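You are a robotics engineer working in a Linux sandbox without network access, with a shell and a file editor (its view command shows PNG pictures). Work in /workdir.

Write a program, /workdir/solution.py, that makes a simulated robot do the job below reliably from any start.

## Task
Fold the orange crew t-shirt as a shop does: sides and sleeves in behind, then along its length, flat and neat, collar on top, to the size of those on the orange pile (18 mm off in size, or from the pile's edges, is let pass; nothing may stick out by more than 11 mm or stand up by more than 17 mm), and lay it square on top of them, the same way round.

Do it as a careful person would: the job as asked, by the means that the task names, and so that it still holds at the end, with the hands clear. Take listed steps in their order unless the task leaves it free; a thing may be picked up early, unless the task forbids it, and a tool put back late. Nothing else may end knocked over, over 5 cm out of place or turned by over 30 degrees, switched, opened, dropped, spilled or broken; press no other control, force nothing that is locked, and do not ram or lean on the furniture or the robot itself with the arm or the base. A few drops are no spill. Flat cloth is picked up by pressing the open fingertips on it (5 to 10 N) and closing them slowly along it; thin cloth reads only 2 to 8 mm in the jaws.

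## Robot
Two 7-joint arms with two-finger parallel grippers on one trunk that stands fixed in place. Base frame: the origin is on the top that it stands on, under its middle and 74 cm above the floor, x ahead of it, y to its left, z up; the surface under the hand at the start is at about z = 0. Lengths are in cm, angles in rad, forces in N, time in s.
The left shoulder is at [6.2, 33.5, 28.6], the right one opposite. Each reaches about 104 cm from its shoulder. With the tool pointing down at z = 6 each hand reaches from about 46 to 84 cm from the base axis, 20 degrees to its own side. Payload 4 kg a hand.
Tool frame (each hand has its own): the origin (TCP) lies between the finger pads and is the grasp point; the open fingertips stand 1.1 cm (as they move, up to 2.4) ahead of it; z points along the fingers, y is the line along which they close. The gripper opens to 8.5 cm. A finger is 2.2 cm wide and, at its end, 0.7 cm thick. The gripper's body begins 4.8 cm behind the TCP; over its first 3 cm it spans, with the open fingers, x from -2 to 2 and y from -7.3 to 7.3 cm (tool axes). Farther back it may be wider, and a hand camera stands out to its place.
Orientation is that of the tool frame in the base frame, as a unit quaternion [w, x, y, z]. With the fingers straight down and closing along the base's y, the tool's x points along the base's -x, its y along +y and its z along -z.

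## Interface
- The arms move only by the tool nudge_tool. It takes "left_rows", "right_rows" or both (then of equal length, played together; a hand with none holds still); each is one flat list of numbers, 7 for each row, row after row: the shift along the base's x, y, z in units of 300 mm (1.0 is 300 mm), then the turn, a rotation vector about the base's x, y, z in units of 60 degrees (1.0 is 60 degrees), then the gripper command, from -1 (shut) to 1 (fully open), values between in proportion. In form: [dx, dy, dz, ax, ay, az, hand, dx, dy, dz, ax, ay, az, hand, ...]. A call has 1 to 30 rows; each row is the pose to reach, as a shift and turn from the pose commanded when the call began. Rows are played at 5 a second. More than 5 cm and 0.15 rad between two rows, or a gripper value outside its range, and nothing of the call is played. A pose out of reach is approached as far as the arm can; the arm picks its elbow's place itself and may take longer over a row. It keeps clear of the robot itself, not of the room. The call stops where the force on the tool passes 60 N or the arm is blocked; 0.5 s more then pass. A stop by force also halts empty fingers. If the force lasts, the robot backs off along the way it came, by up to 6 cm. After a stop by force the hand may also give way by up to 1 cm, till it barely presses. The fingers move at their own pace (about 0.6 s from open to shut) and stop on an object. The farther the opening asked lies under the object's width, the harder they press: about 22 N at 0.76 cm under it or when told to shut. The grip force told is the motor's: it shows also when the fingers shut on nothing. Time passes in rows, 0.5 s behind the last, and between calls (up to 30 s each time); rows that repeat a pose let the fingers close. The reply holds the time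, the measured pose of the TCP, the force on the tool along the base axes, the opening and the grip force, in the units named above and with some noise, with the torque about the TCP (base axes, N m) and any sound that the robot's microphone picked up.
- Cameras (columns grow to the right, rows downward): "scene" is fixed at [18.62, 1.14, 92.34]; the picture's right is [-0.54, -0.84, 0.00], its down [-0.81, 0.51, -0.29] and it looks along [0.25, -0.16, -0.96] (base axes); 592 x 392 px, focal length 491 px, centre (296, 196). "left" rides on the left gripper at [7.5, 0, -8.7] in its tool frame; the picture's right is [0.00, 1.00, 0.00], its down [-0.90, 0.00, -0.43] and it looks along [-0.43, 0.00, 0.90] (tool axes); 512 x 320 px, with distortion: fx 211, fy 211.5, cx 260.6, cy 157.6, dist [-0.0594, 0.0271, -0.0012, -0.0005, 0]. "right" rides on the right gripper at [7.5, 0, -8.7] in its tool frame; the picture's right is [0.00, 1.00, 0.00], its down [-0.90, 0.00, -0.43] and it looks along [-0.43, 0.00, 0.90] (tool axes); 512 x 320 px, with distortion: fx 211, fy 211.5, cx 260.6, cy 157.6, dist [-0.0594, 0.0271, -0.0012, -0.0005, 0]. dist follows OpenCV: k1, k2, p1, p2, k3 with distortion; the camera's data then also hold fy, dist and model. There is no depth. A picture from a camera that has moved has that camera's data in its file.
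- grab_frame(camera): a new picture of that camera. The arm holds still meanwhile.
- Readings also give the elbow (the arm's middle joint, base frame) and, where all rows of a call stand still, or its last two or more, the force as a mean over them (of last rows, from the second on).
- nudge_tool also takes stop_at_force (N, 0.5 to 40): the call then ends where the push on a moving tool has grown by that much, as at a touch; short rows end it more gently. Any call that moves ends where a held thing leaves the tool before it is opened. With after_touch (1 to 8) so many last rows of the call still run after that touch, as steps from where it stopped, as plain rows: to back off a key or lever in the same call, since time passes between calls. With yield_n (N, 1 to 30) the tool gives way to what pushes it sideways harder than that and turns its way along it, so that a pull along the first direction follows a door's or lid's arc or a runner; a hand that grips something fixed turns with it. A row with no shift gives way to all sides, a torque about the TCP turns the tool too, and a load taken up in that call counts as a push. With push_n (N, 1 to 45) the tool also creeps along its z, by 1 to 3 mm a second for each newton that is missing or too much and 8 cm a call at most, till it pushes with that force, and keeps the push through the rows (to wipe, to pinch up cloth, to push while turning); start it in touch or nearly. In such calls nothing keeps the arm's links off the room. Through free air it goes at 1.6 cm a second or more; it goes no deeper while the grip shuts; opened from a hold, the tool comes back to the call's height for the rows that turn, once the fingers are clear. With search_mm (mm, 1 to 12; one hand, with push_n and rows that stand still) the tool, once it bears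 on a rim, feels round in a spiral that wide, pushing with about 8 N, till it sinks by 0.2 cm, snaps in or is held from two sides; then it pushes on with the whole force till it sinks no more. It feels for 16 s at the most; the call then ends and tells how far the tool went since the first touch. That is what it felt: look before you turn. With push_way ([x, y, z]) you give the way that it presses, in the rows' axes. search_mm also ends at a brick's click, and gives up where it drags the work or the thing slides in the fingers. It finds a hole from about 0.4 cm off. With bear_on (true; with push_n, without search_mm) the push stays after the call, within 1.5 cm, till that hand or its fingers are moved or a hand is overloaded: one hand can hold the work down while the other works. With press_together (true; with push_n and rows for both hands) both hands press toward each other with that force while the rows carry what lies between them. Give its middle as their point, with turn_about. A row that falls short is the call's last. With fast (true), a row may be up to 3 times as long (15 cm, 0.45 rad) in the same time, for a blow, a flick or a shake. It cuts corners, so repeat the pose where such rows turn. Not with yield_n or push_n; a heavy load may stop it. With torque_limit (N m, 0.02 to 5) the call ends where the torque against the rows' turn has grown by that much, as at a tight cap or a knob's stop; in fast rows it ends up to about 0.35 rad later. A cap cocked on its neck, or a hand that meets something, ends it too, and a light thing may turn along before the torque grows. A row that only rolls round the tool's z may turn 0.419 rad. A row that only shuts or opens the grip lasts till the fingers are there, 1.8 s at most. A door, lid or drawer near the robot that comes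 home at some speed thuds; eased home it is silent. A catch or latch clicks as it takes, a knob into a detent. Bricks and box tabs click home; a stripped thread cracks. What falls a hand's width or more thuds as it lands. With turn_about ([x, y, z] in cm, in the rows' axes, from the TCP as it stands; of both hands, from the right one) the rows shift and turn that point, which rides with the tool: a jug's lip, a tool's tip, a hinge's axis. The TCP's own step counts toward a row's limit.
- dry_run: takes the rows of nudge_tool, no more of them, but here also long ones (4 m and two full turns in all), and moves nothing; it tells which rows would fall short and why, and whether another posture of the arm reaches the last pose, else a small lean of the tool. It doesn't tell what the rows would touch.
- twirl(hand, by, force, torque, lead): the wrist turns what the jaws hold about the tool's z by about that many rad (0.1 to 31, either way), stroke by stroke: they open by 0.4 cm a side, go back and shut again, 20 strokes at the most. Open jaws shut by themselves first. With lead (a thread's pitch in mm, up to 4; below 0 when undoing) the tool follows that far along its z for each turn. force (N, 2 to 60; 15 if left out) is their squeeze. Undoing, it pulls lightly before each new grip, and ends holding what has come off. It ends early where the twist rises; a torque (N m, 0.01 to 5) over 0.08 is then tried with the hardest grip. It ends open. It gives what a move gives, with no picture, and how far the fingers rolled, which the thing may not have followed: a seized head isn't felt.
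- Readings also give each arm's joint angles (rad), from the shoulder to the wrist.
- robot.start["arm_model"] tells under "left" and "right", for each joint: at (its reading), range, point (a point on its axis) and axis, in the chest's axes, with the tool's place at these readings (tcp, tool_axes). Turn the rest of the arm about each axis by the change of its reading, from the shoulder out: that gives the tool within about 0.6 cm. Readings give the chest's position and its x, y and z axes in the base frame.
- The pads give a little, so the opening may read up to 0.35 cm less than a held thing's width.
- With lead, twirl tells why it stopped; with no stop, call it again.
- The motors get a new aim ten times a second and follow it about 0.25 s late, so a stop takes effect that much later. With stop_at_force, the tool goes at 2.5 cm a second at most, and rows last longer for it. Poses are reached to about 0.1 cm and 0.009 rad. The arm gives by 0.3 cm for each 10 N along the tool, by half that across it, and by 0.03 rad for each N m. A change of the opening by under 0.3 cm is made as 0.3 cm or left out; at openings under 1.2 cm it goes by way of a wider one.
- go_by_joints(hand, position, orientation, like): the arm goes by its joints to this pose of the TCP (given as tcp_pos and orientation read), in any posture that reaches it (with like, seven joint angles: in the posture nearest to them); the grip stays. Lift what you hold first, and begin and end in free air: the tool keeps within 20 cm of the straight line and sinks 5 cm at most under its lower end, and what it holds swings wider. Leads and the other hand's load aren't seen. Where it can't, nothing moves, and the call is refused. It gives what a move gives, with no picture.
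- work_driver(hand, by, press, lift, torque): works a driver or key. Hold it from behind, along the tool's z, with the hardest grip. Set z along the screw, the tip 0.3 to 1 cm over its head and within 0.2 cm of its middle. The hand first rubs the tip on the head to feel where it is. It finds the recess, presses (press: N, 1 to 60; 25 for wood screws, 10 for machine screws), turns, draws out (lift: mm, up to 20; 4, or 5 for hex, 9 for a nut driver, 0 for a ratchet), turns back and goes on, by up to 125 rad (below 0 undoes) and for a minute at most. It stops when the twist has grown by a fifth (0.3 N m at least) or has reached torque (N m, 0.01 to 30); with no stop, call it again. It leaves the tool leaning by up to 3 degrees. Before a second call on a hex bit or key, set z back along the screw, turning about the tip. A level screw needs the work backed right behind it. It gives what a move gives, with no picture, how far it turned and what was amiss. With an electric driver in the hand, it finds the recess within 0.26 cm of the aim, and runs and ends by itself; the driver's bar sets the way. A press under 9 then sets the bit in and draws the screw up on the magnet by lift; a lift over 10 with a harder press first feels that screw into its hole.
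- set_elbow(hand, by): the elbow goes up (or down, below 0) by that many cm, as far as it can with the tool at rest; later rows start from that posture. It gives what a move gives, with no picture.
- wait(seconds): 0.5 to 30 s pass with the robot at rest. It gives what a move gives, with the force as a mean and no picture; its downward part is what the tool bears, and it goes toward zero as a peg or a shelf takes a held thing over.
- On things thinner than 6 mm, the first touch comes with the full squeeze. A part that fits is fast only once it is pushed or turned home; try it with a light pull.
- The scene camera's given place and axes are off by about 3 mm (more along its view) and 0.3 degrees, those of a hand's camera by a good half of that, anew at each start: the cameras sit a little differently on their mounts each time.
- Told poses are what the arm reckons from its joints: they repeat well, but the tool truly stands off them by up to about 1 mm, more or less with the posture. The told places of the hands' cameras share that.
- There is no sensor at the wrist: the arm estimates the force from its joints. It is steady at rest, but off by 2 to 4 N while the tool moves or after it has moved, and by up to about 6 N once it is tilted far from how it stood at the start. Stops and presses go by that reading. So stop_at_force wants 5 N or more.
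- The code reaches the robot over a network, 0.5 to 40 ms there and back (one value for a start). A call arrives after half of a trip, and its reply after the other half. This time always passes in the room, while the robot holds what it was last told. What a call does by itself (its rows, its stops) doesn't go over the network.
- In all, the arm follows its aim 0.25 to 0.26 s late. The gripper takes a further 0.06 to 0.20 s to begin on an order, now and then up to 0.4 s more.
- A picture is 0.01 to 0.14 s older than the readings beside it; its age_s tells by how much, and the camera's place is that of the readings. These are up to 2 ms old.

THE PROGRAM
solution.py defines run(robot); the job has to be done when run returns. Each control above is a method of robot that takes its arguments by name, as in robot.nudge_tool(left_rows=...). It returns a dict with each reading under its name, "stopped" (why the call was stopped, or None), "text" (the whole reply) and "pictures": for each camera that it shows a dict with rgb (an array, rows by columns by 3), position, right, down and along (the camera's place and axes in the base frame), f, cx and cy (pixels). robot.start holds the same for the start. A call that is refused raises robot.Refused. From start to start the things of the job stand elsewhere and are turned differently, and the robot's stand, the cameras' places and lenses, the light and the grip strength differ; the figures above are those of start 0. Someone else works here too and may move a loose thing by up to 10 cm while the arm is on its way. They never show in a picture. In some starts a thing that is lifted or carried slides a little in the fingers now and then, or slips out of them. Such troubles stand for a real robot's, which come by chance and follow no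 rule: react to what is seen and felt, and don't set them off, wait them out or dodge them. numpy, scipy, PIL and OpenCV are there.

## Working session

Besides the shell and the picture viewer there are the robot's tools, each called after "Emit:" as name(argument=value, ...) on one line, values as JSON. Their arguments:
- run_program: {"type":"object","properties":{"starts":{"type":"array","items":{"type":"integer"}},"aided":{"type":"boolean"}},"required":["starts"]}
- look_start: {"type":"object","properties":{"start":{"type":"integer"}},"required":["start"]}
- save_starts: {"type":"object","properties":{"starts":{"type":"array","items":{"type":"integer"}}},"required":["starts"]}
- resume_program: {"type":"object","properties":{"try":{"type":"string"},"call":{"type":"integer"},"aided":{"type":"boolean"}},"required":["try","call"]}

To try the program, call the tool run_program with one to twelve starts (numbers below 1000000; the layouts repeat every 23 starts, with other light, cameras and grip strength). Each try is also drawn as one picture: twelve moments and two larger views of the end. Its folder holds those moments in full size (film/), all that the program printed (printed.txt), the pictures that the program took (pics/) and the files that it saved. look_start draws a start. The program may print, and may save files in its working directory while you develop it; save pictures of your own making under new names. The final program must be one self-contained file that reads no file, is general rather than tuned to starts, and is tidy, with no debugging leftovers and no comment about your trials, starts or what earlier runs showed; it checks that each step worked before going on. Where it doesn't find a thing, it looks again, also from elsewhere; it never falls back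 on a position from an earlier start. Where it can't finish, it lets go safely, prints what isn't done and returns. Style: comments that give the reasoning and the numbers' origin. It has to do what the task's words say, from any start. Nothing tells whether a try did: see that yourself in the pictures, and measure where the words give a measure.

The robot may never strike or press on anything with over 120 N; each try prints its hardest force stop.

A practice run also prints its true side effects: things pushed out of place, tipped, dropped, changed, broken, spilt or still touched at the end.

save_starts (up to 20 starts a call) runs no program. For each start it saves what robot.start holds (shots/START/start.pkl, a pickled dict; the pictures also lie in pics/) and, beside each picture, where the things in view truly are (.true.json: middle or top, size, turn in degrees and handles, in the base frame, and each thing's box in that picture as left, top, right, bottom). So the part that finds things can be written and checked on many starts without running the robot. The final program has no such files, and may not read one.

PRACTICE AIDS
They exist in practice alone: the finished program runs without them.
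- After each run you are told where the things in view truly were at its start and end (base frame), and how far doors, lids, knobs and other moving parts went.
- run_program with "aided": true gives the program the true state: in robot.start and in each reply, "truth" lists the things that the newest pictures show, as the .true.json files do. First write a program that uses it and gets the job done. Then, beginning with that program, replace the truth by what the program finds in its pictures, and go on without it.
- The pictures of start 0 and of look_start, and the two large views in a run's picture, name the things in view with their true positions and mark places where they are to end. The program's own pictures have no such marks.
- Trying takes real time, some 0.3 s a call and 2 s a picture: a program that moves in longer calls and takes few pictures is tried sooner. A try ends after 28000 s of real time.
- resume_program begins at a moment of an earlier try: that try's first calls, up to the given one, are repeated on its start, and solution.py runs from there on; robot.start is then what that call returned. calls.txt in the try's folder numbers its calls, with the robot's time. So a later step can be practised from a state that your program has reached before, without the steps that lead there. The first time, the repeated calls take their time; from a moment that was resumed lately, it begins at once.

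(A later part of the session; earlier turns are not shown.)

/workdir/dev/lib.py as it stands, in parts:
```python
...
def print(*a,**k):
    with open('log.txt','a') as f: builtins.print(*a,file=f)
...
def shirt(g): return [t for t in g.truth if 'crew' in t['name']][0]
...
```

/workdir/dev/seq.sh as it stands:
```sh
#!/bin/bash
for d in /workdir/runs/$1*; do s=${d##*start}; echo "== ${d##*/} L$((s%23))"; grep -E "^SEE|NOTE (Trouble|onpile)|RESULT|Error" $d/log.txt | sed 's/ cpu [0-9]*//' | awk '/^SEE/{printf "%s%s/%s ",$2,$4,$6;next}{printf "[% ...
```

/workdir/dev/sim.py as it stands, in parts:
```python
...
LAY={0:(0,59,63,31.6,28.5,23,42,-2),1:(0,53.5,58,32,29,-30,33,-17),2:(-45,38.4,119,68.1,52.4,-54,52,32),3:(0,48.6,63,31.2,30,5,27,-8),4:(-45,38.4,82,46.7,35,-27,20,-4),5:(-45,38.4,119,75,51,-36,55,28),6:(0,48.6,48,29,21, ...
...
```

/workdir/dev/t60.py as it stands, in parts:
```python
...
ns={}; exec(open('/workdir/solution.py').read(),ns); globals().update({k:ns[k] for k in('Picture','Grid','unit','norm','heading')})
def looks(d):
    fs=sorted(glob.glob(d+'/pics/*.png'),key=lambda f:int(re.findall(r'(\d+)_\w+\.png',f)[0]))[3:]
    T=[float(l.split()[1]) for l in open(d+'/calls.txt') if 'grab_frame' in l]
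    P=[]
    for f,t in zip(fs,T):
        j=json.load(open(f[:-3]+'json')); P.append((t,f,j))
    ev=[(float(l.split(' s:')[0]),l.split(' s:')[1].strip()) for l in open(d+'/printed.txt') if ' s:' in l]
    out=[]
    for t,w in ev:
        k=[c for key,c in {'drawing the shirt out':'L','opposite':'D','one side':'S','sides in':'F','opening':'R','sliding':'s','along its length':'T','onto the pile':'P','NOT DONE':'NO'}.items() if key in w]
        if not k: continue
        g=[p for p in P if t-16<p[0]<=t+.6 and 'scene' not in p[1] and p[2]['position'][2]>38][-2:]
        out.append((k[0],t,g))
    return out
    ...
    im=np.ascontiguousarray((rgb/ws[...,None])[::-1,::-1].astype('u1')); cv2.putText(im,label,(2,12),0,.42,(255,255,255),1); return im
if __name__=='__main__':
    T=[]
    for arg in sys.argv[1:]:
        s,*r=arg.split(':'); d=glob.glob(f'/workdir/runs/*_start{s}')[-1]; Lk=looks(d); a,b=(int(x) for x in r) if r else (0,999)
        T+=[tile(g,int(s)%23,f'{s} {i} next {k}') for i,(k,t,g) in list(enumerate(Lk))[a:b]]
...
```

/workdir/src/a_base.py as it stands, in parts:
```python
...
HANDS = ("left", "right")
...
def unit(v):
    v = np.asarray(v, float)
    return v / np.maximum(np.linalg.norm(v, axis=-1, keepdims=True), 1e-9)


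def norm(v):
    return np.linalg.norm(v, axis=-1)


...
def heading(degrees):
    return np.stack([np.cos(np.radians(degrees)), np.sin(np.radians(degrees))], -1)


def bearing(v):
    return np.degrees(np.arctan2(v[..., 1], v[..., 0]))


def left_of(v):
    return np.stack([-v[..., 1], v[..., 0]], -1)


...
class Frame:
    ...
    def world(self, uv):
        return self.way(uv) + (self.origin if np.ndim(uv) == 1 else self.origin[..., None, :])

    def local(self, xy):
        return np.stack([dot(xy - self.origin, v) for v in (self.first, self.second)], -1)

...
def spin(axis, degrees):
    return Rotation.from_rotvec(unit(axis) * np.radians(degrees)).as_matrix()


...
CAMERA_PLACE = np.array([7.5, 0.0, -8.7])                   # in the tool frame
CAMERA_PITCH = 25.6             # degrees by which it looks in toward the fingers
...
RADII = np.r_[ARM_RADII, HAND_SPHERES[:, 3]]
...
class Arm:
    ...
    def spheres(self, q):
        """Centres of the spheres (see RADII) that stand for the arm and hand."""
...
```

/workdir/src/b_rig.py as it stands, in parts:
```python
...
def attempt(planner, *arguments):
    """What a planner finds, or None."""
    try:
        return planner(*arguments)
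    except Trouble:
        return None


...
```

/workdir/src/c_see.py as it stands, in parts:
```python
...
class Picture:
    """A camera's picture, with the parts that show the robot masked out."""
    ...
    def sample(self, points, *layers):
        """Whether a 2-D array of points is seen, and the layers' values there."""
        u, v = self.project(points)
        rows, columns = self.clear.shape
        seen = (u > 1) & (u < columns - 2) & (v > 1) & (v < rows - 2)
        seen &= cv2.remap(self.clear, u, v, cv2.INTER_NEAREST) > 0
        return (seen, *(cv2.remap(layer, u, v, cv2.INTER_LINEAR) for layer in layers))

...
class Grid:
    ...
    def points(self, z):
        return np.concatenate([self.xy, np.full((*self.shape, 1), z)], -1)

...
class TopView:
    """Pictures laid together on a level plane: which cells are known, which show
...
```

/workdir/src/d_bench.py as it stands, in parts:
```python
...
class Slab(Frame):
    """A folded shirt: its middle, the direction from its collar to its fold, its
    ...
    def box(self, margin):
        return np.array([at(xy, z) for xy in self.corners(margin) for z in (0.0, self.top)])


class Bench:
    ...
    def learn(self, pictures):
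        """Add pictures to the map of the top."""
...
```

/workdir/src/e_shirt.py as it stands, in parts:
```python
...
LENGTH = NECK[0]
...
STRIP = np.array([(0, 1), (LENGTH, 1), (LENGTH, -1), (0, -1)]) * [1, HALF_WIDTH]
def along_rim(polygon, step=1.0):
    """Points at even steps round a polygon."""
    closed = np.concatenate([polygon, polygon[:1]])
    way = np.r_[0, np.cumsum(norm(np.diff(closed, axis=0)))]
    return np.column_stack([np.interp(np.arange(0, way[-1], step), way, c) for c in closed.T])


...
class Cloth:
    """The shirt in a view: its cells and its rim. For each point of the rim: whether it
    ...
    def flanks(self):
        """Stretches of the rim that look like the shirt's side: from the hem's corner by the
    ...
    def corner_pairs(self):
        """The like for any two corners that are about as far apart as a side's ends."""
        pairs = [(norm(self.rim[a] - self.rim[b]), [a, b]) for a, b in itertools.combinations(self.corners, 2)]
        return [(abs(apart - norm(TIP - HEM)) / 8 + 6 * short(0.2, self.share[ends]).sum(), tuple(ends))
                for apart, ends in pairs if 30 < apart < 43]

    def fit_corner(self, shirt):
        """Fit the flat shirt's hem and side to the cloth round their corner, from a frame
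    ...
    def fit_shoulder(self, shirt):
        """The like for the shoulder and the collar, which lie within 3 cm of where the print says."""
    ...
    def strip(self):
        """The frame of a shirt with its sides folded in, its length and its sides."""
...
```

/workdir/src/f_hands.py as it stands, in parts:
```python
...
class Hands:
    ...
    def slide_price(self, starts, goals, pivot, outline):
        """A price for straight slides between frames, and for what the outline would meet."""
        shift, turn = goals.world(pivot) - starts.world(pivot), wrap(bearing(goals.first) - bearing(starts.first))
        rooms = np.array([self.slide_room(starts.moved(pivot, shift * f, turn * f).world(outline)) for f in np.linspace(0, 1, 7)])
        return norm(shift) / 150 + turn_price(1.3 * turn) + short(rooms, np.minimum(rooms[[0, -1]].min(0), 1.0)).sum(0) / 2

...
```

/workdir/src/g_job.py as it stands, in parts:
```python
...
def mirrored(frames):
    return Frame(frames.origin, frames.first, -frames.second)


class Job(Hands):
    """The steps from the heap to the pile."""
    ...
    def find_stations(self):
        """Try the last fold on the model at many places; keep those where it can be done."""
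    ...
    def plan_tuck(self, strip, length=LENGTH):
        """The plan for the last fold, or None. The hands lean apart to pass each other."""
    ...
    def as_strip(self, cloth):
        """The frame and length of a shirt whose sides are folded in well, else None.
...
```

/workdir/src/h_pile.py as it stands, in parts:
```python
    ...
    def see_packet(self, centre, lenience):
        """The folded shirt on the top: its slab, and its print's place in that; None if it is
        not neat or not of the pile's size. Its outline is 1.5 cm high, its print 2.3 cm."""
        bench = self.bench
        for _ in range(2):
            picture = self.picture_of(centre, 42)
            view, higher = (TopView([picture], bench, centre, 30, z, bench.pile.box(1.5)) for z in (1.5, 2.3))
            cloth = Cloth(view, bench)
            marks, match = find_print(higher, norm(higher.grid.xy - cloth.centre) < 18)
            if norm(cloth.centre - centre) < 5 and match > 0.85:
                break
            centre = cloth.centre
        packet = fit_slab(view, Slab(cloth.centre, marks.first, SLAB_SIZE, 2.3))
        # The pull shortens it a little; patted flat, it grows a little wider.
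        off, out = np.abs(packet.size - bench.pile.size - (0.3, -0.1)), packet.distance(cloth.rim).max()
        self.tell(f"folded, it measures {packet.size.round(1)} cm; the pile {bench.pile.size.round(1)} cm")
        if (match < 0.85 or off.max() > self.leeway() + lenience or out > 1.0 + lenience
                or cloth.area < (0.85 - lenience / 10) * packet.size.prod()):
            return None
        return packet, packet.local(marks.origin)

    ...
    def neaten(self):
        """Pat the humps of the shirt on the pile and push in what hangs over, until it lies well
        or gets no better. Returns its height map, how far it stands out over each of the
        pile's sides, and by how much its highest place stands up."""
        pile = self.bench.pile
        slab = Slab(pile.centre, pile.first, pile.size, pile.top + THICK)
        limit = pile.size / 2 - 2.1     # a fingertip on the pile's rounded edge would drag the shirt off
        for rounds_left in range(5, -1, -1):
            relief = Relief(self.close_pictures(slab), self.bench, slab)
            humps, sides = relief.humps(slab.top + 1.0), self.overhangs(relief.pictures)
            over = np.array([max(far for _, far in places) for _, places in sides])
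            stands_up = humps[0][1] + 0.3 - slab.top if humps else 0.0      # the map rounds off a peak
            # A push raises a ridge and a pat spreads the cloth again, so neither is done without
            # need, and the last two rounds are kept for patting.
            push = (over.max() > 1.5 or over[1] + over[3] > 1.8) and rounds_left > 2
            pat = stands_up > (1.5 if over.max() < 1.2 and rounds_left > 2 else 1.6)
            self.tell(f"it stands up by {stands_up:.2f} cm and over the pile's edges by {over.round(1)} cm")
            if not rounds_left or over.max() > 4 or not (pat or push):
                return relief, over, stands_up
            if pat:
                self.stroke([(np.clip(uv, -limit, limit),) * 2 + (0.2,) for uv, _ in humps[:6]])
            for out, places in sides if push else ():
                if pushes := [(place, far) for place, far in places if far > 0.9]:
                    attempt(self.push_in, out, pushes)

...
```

View /workdir/dev/v.png

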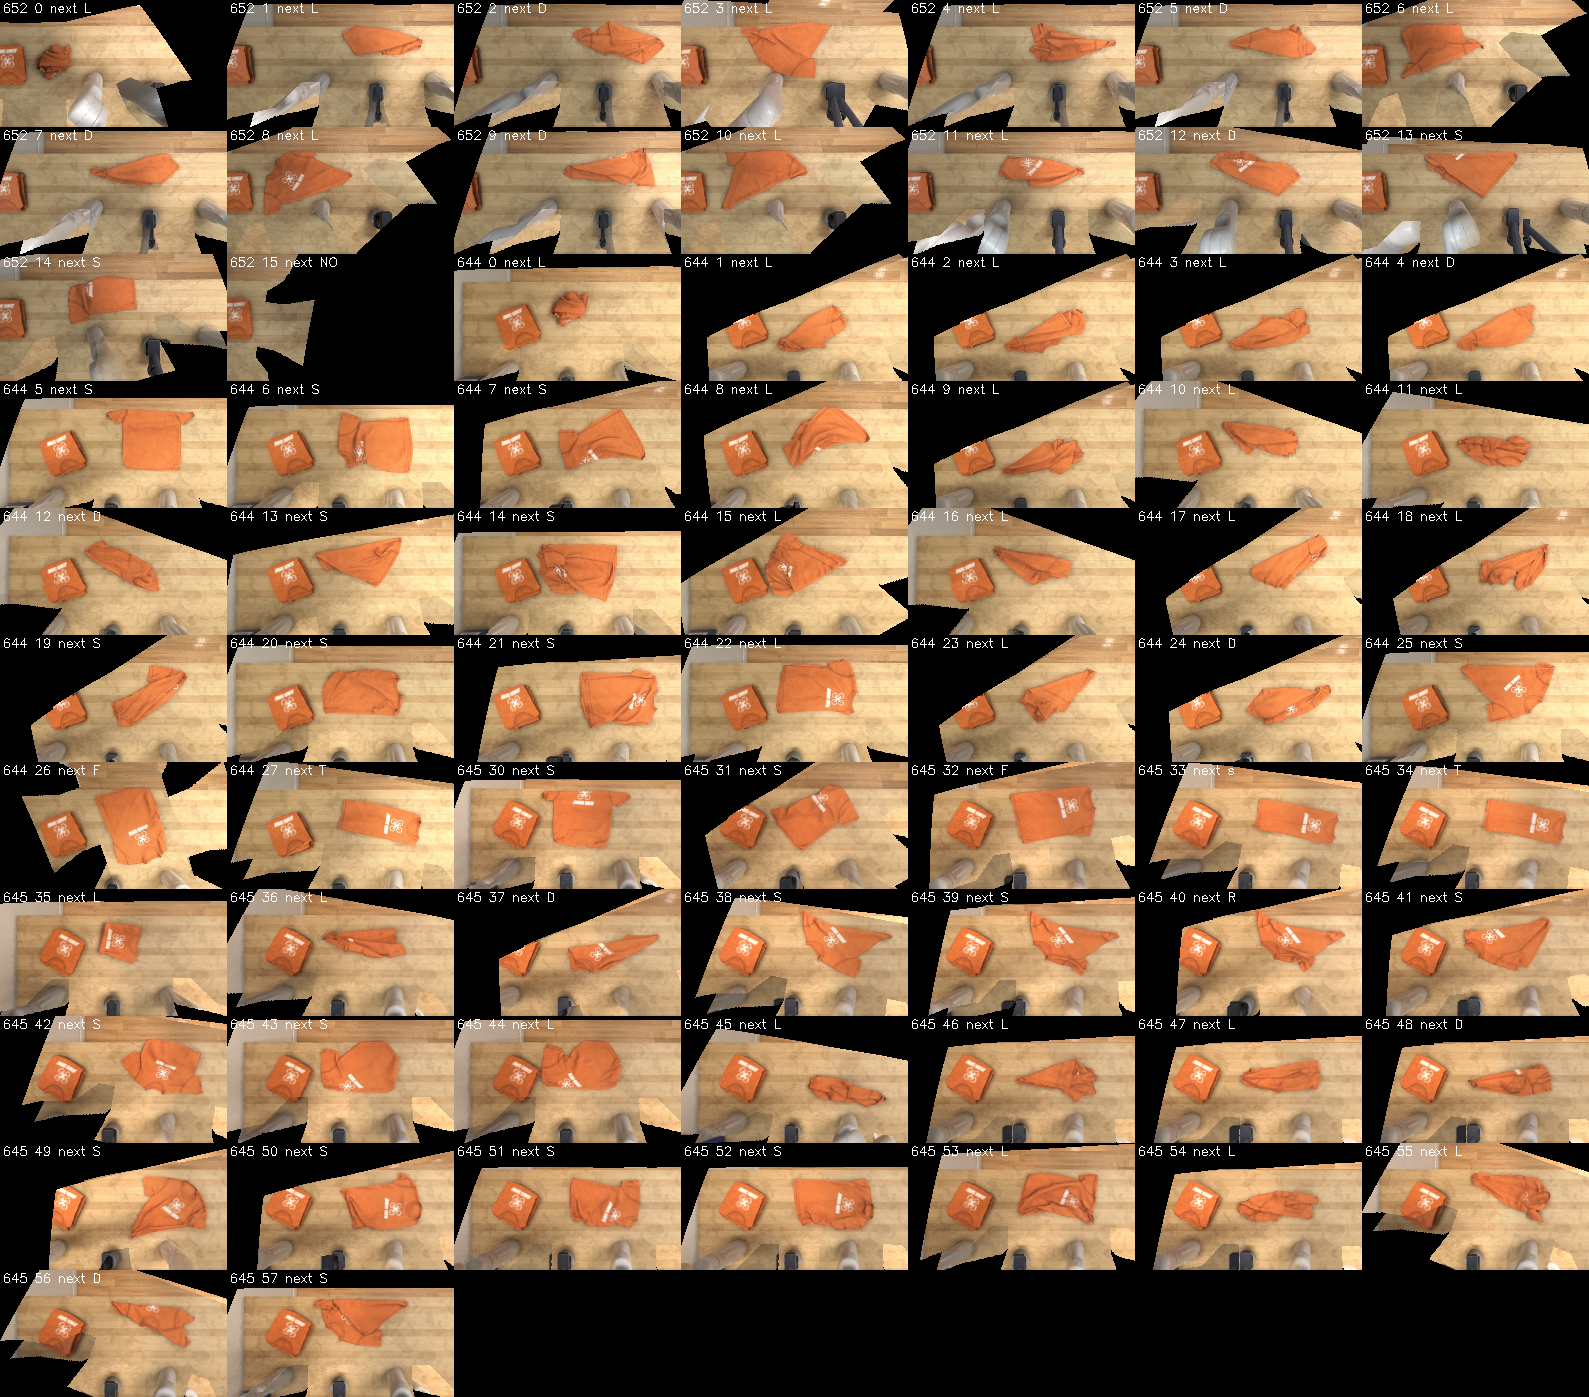

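```bash
cd /workdir; for s in 645 646 647 648; do echo == $s; grep -E "stands up|collar, right|measures|onto the pile|did not work" runs/099_start$s/printed.txt | cut -c1-110 | sed "s/it stands up by//; s/and over the pile's edges by//; s/folded, it measures//" | head -34; done; cat > dev/t61.py <<'X'
# replay of perception on a tidy run: t61.py start[:from:to] ...
import sys,pickle; sys.path.insert(0,'/workdir/dev')
from t60 import *
globals().update({k:v for k,v in ns.items() if not k.startswith('__')})
class R:
    def __init__(s,L): s.start=pickle.load(open(f'/workdir/shots/{L}/start.pkl','rb'))
def load(j,f,d):
    cam=re.findall(r'_(\w+)\.png',f.split('/')[-1])[0]; d=dict(d,rgb=cv2.imread(f)[...,::-1].copy()); sp={}
    if cam in HANDS:
        y=np.array(d['right']); z=spin(y,-CAMERA_PITCH)@np.array(d['along']); z2=spin(y,CAMERA_PITCH)@np.array(d['along'])
        z=z2; r=np.column_stack([np.cross(y,z),y,z]); p=np.array(d['position'])-r@CAMERA_PLACE
    sp={h:j.rig.spheres(h)[0][[0,1,2,3]+[3]*(len(RADII)-4)] for h in HANDS}
    return Picture(d,cam,sp)
def setup(s):
    d=glob.glob(f'/workdir/runs/*_start{s}')[-1]; L=int(s)%23; j=Job(R(L)); b=j.bench; Lk=looks(d)
    a,dd,_,px,py,pa=LAY[L][:6]; b.normal=heading(a); b.offset=dd; b.along=left_of(b.normal)
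    fs=sorted(glob.glob(d+'/pics/*.png'))
    b.learn([load(j,f,json.load(open(f[:-3]+'json'))) for f in fs[:14] if 'scene' not in f and not f.split('/')[-1].startswith('000')])
    j.rig.block=b.pile=Slab((px,py),heading(pa),(24.4,21.5),4.1)
    return j,Lk
def cloth_of(j,g):
    P=[load(j,f,dd) for _,f,dd in g]; j.bench.learn(P); c=np.mean([p.eye[:2] for p in P],0)
    return Cloth(TopView(P,j.bench,c,60,.5,j.bench.pile.box(1.5)),j.bench)
def mosaic(view):
    P=view.grid.points(view.z); rgb=np.zeros((*view.grid.shape,3)); ws=np.zeros(view.grid.shape)+1e-30
    for p in view.pictures:
        seen,c=p.sample(P,p.rgb); w=seen*(unit(p.eye-P)[...,2]/norm(p.eye-P)*50)**12; rgb+=c*w[...,None]; ws+=w
    return rgb/ws[...,None]
def work(arg):
    s,*r=arg.split(':'); j,Lk=setup(s); T=[]
    idx=[int(x) for x in r[0].split(',')] if r else [i for i in range(1,len(Lk)) if Lk[i-1][0] in 'DSRF' and Lk[i][0] in 'LSRF']
    for i in idx:
        k,t,g=Lk[i]
        try: c=cloth_of(j,g)
        except Exception as e: continue
        G=c.view.grid; im=cv2.warpAffine(mosaic(c.view).astype('u1'),np.float32([[-1/1.25,0,(c.centre[1]-G.low[1])/.25/1.25+110],[0,-1/1.25,(c.centre[0]-G.low[0])/.25/1.25+110]]),(220,220))[...,::-1].copy()
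        px=lambda p:(int(110-(p[1]-c.centre[1])*3.2),int(110-(p[0]-c.centre[0])*3.2))
        txt=[f'{s} {i} {Lk[i-1][0]}>{k}']
        if c.shirt:
            txt.append(' | '.join('%.1f %.1f'%(c.fit_shoulder(sh)[1],c.fit_corner(sh)[1]) for sh in(c.shirt,mirrored(c.shirt))))
        ch=sorted(c.flanks())[:1]; cp=sorted(c.corner_pairs())[:1]
        for (u,e),col in [(x,(0,255,0)) for x in ch]+[((3.2+u,e),(255,255,0)) for u,e in cp]:
            cv2.line(im,px(c.rim[e[0]]),px(c.rim[e[1]]),col,1); cv2.putText(im,'%.1f'%u,px(c.rim[list(e)].mean(0)),0,.4,col,1)
        for q,x in enumerate(txt): cv2.putText(im,x,(2,12+200*q),0,.45,(255,255,255),1)
        T.append(im)
    return T
if __name__=='__main__':
    from multiprocessing import Pool
    with Pool(2) as p: T=sum(p.map(work,sys.argv[1:]),[])
    n=8; T+=[T[0]*0]*(-len(T)%n); cv2.imwrite('/workdir/dev/v.png',np.vstack([np.hstack(T[i:i+n]) for i in range(0,len(T),n)]))
X
cd dev; export OMP_NUM_THREADS=1; time python3 t61.py 650 644 646
```

```text
== 645
  392 s:  [23.4 22. ] cm; the pile [24.4 21.5] cm
  420 s:  [23.1 21.9] cm; the pile [24.4 21.4] cm
  445 s:  [23.2 22. ] cm; the pile [24.4 21.4] cm
  445 s: drawing the shirt onto the pile
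  499 s:  2.45 cm  [-0.   2.1 -0.   0.9] cm
  596 s:  2.95 cm  [-0.   1.6 -0.   0.1] cm
  656 s:  2.15 cm  [-0.   1.8 -0.  -0. ] cm
  714 s:  1.95 cm  [-0.   1.8 -0.  -0. ] cm
  755 s:  1.35 cm  [-0.   2.1 -0.  -0. ] cm
  755 s: collar, right, fold and left are [-1.2  2.1 -0.7 -0.3] cm off, the print 1 degrees
 1134 s:  [23.6 22.1] cm; the pile [24.4 21.4] cm
 1166 s:  [23.6 22. ] cm; the pile [24.4 21.4] cm
 1191 s:  [23.5 21.8] cm; the pile [24.5 21.5] cm
 1191 s: drawing the shirt onto the pile
 1242 s:  2.95 cm  [-0.   2.2  0.7  0.1] cm
 1305 s:  2.15 cm  [-0.   1.6  0.7  0. ] cm
 1369 s:  1.95 cm  [-0.   1.5  0.6 -0. ] cm
 1412 s:  1.45 cm  [-0.   2.6  0.5 -0. ] cm
 1412 s: collar, right, fold and left are [-1.6  2.6  0.5 -0.5] cm off, the print 10 degrees
 1463 s:  [22.2 21.3] cm; the pile [24.5 21.5] cm
 1794 s:  [23.  22.1] cm; the pile [24.5 21.5] cm
 1919 s: that did not work: the fingers hold no cloth
 1957 s: that did not work: the fingers hold no cloth
 2728 s:  [24.4 23. ] cm; the pile [24.5 21.5] cm
 2754 s:  [24.  22.8] cm; the pile [24.5 21.5] cm
 2761 s: drawing the shirt onto the pile
 2826 s:  3.35 cm  [-0.   2.2 -0.   0.8] cm
 2885 s:  2.25 cm  [-0.   2.  -0.   0.6] cm
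 2940 s:  1.55 cm  [-0.   2.6  0.1  0.3] cm
 2980 s:  2.55 cm  [-0.   1.8  0.2  0.3] cm
 3024 s:  1.65 cm  [-0.   2.9  0.  -0. ] cm
 3052 s:  1.45 cm  [-0.   2.8  0.   0.1] cm
 3052 s: collar, right, fold and left are [-0.9  2.8 -0.3 -0.2] cm off, the print -1 degrees
== 646
  293 s:  [23.6 21.3] cm; the pile [24.4 21.6] cm
  315 s:  [23.8 21.1] cm; the pile [24.4 21.6] cm
  318 s: drawing the shirt onto the pile
  351 s:  2.05 cm  [-0.   1.4  0.2  0.1] cm
  381 s:  1.35 cm  [-0.   1.8  0.2 -0. ] cm
  410 s:  2.35 cm  [-0.   1.3  0.1 -0. ] cm
  437 s:  0.00 cm  [-0.   2.9  0.1 -0. ] cm
  437 s: collar, right, fold and left are [-1.1  2.9 -0.3 -0.8] cm off, the print 2 degrees
  925 s:  [24.  21.6] cm; the pile [24.4 21.5] cm
  945 s:  [23.9 21.5] cm; the pile [24.3 21.9] cm
  961 s:  [23.7 21.4] cm; the pile [24.3 21.9] cm
  961 s: drawing the shirt onto the pile
  998 s:  3.95 cm  [-0. -0. -0.  0.] cm
 1028 s:  2.55 cm  [ 0.  -0.  -0.   0.4] cm
 1055 s:  2.55 cm  [-0.  -0.  -0.   0.6] cm
 1077 s:  2.35 cm  [-0. -0. -0.  1.] cm
 1101 s:  2.65 cm  [-0.  -0.  -0.   1.2] cm
 1128 s:  2.55 cm  [-0.  -0.  -0.   1.5] cm
 1128 s: collar, right, fold and left are [-0.9 -1.4 -0.4  1.5] cm off, the print -1 degrees
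 1723 s:  [23.9 21. ] cm; the pile [24.3 21.9] cm
 1746 s:  [23.9 20.7] cm; the pile [24.3 21.9] cm
 1763 s:  [23.9 20.7] cm; the pile [24.3 22.2] cm
 1763 s: drawing the shirt onto the pile
 1799 s:  2.85 cm  [-0.   0.9  0.4 -0. ] cm
 1830 s:  1.45 cm  [-0.   0.9  0.3 -0. ] cm
 1830 s: collar, right, fold and left are [-1.   0.9 -0.1 -0. ] cm off, the print -1 degrees
== 647
  312 s:  [24.5 24.5] cm; the pile [24.7 21.9] cm
 1070 s:  [23.7 21.6] cm; the pile [24.7 21.9] cm
 1097 s:  [23.6 21.6] cm; the pile [24.8 21.8] cm
 1097 s: drawing the shirt onto the pile
 1139 s:  2.85 cm  [-0.   2.2 -0.   0.5] cm
 1191 s:  1.95 cm  [-0.   1.2  0.2  0.7] cm
 1248 s:  1.65 cm  [-0.   1.5  0.3  0.2] cm
 1296 s:  3.15 cm  [-0.   1.5  0.2 -0. ] cm
 1336 s:  1.35 cm  [-0.   2.5  0.5 -0. ] cm
 1336 s: collar, right, fold and left are [-1.7  2.5  0.5 -1.5] cm off, the print -2 degrees
 1442 s: that did not work: the pose was not reached
 2790 s:  [24.2 23.2] cm; the pile [24.8 21.8] cm
 2816 s:  [24.  22.8] cm; the pile [24.7 21.8] cm
 2816 s: drawing the shirt onto the pile
 2857 s:  2.45 cm  [-0.   1.3 -0.   1.6] cm
 2938 s:  2.15 cm  [-0.   0.6  0.3  0.9] cm
 2977 s:  1.35 cm  [-0.   1.1  0.2  0.9] cm
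 3023 s:  1.95 cm  [-0.   0.6  0.3  0.9] cm
 3053 s:  0.00 cm  [-0.   1.3  0.1  0.7] cm
 3053 s: collar, right, fold and left are [-0.8  1.3 -0.5  0.7] cm off, the print -4 degrees
== 648
  576 s:  [24.4 22.7] cm; the pile [24.3 21.5] cm
  604 s:  [24.3 22.5] cm; the pile [24.3 21.4] cm
  604 s: drawing the shirt onto the pile
  639 s:  3.05 cm  [-0.   1.1  0.1  1.3] cm
  687 s:  0.00 cm  [-0.  -0.   0.3  2.3] cm
  699 s:  0.00 cm  [-0.  -0.   0.3  2.3] cm
  711 s:  0.00 cm  [-0.  -0.   0.3  2.3] cm
  711 s: collar, right, fold and left are [-0.6 -0.  -0.1  2.3] cm off, the print -1 degrees
 2082 s:  [23.7 22.1] cm; the pile [24.3 21.4] cm
 2102 s:  [23.7 21.9] cm; the pile [24.3 21.4] cm
 2118 s:  [23.6 22. ] cm; the pile [24.2 21.4] cm
 2118 s: drawing the shirt onto the pile
 2152 s:  2.45 cm  [-0.   0.2 -0.   0.7] cm
 2186 s:  0.00 cm  [-0.   0.2  0.2  1. ] cm
 2186 s: collar, right, fold and left are [-0.9 -0.9 -0.4  1. ] cm off, the print 1 degrees
real	0m9.849s
user	0m16.509s
sys	0m0.392s
```

View /workdir/dev/v.png

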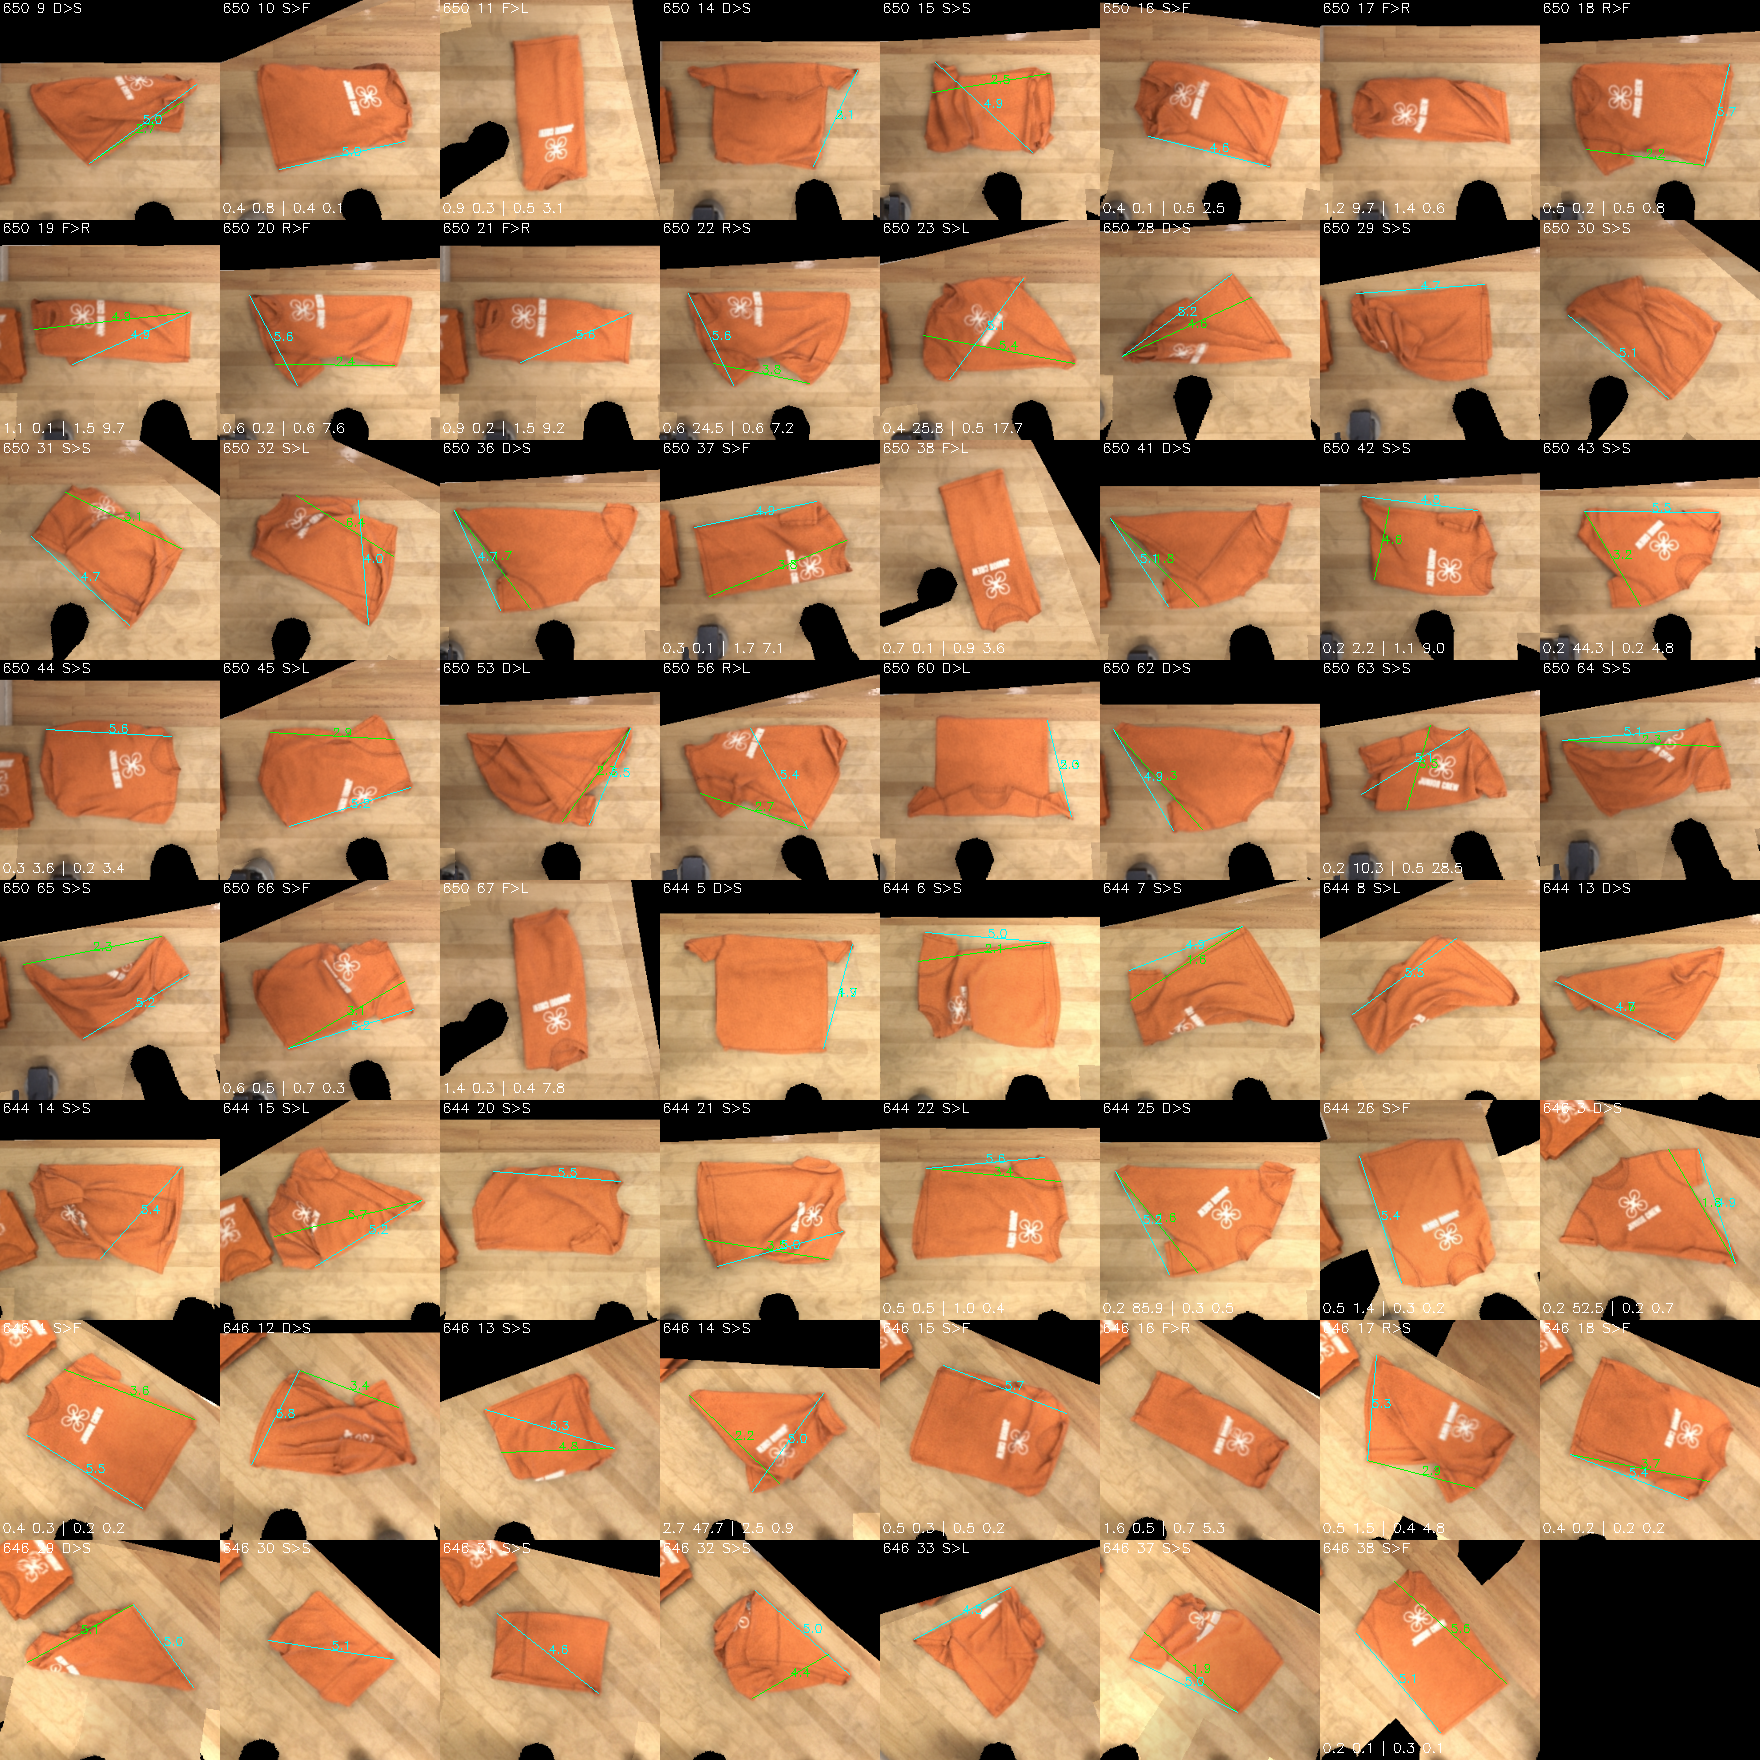

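```bash
cd /workdir/dev; cat > t62.py <<'X'
from t61 import *
def strips(s):
    j,Lk=setup(s); o=''; T=[]
    for i in range(1,len(Lk)):
        if Lk[i-1][0]=='F' or (Lk[i-1][0]=='s' and Lk[i][0] not in 'P' and 'T' not in (Lk[i-2][0],Lk[i-3][0])):
            try: c=cloth_of(j,Lk[i][2])
            except Exception as e: continue
            st,ln,sd=c.strip(); w=sd[:,1]-sd[:,0]; off=st.local(c.shirt.world([(LENGTH-7,0),(LENGTH/2,0)]))[:,1].round(1) if c.shirt else None
            o+=f'{s} {i} {Lk[i-1][0]}>{Lk[i][0]} ok={j.as_strip(c) is not None} len {ln:.1f} w {w[::5].round(1).tolist()} min {w[:38].min():.1f} max {w.max():.1f} off {off} at {st.world((24,0)).round()} {bearing(st.first):.0f}\n'
    return o
def l6(_):
    j,Lk=setup('650'); j.find_stations(); o=f'stations {len(j.station_prices)}\n'
    for k in np.argsort(j.station_prices)[:8]: o+=f'  {j.stations[k].world((24,0)).round()} {bearing(j.stations[k].first):.0f} {j.station_prices[k]:.1f}\n'
    for i in (11,38,67):
        c=cloth_of(j,Lk[i][2]); st,ln,_=c.strip(); t=j.plan_tuck(st,ln); ol=along_rim(STRIP,8.)
        sl=attempt(j.plan_slide,st,np.array([(37,0),(11,0)]),ol,j.stations,j.station_prices)
        o+=f'{i} tuck {t and t.cost} slide {sl and sl.cost} prices {np.sort(j.station_prices+j.slide_price(st,j.stations,np.array([24.,0]),ol))[:4].round(1)}\n'
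    return o
def go(a): return l6(0) if a=='l6' else strips(a)
if __name__=='__main__':
    from multiprocessing import Pool
    with Pool(2) as p: print(''.join(p.map(go,['l6','650','647','653','646','648','651','645'],1)))
X
export OMP_NUM_THREADS=1; time python3 t62.py; cd ..; for d in runs/09[0-8]_start*; do s=${d##*start}; if [ $((s%23)) = 8 -o $((s%23)) = 6 ]; then dev/seq.sh ${d##*/} 2>/dev/null | cut -c1-420; fi; done
```

```text
== 095_start581 L6
heap295/4 lane618/0 lane610/0 lane746/4 lane726/0 lane619/0 lane864/38 diag718/5 side933/13 side999/0 side979/48 lane571/0 lane683/0 lane708/0 lane632/0 lane669/0 diag1252/58 side1270/57 strip1013/59 reopen1262/66 side770/0 side765/0 [T not done the shirt would not come out neat enough] 
== 095_start583 L8
heap300/3 [Trouble stopped in row 5 (left hand): the held thing left the tool; the commanded pose is now the measured one] unknown310/2 lane724/40 lane569/0 lane768/0 [Trouble the fingers hold no cloth] unknown387/4 lane718/20 lane502/34 lane529/5 lane664/17 diag613/2 side991/25 lane628/24 lane714/8 lane546/0 lane573/15 diag690/2 side817/20 [Trouble the pose was not reached] unknown813/20 lane696/14 lane620/0 lane640
multiprocessing.pool.RemoteTraceback: 
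"""
Traceback (most recent call last):
  File "/workdir/dev/t62.py", line 19, in go
    def go(a): return l6(0) if a=='l6' else strips(a)
                                            ~~~~~~^^^
  File "/workdir/dev/t62.py", line 9, in strips
    o+=f'{s} {i} {Lk[i-1][0]}>{Lk[i][0]} ok={j.as_strip(c) is not None} len {ln:.1f} w {w[::5].round(1).tolist()} min {w[:38].min():.1f} max {w.max():.1f} off {off} at {st.world((24,0)).round()} {bearing(st.first):.0f}\n'
                                             ~~~~~~~~~~^^^
  File "<string>", line 2151, in as_strip
AttributeError: 'Job' object has no attribute 'reopen'
"""

The above exception was the direct cause of the following exception:

Traceback (most recent call last):
  File "/workdir/dev/t62.py", line 22, in <module>
    with Pool(2) as p: print(''.join(p.map(go,['l6','650','647','653','646','648','651','645'],1)))
                                     ~~~~~^^^^^^^^^^^^^^^^^^^^^^^^^^^^^^^^^^^^^^^^^^^^^^^^^^^^^^^
AttributeError: 'Job' object has no attribute 'reopen'

real	1m4.529s
user	1m6.924s
sys	0m0.442s
```

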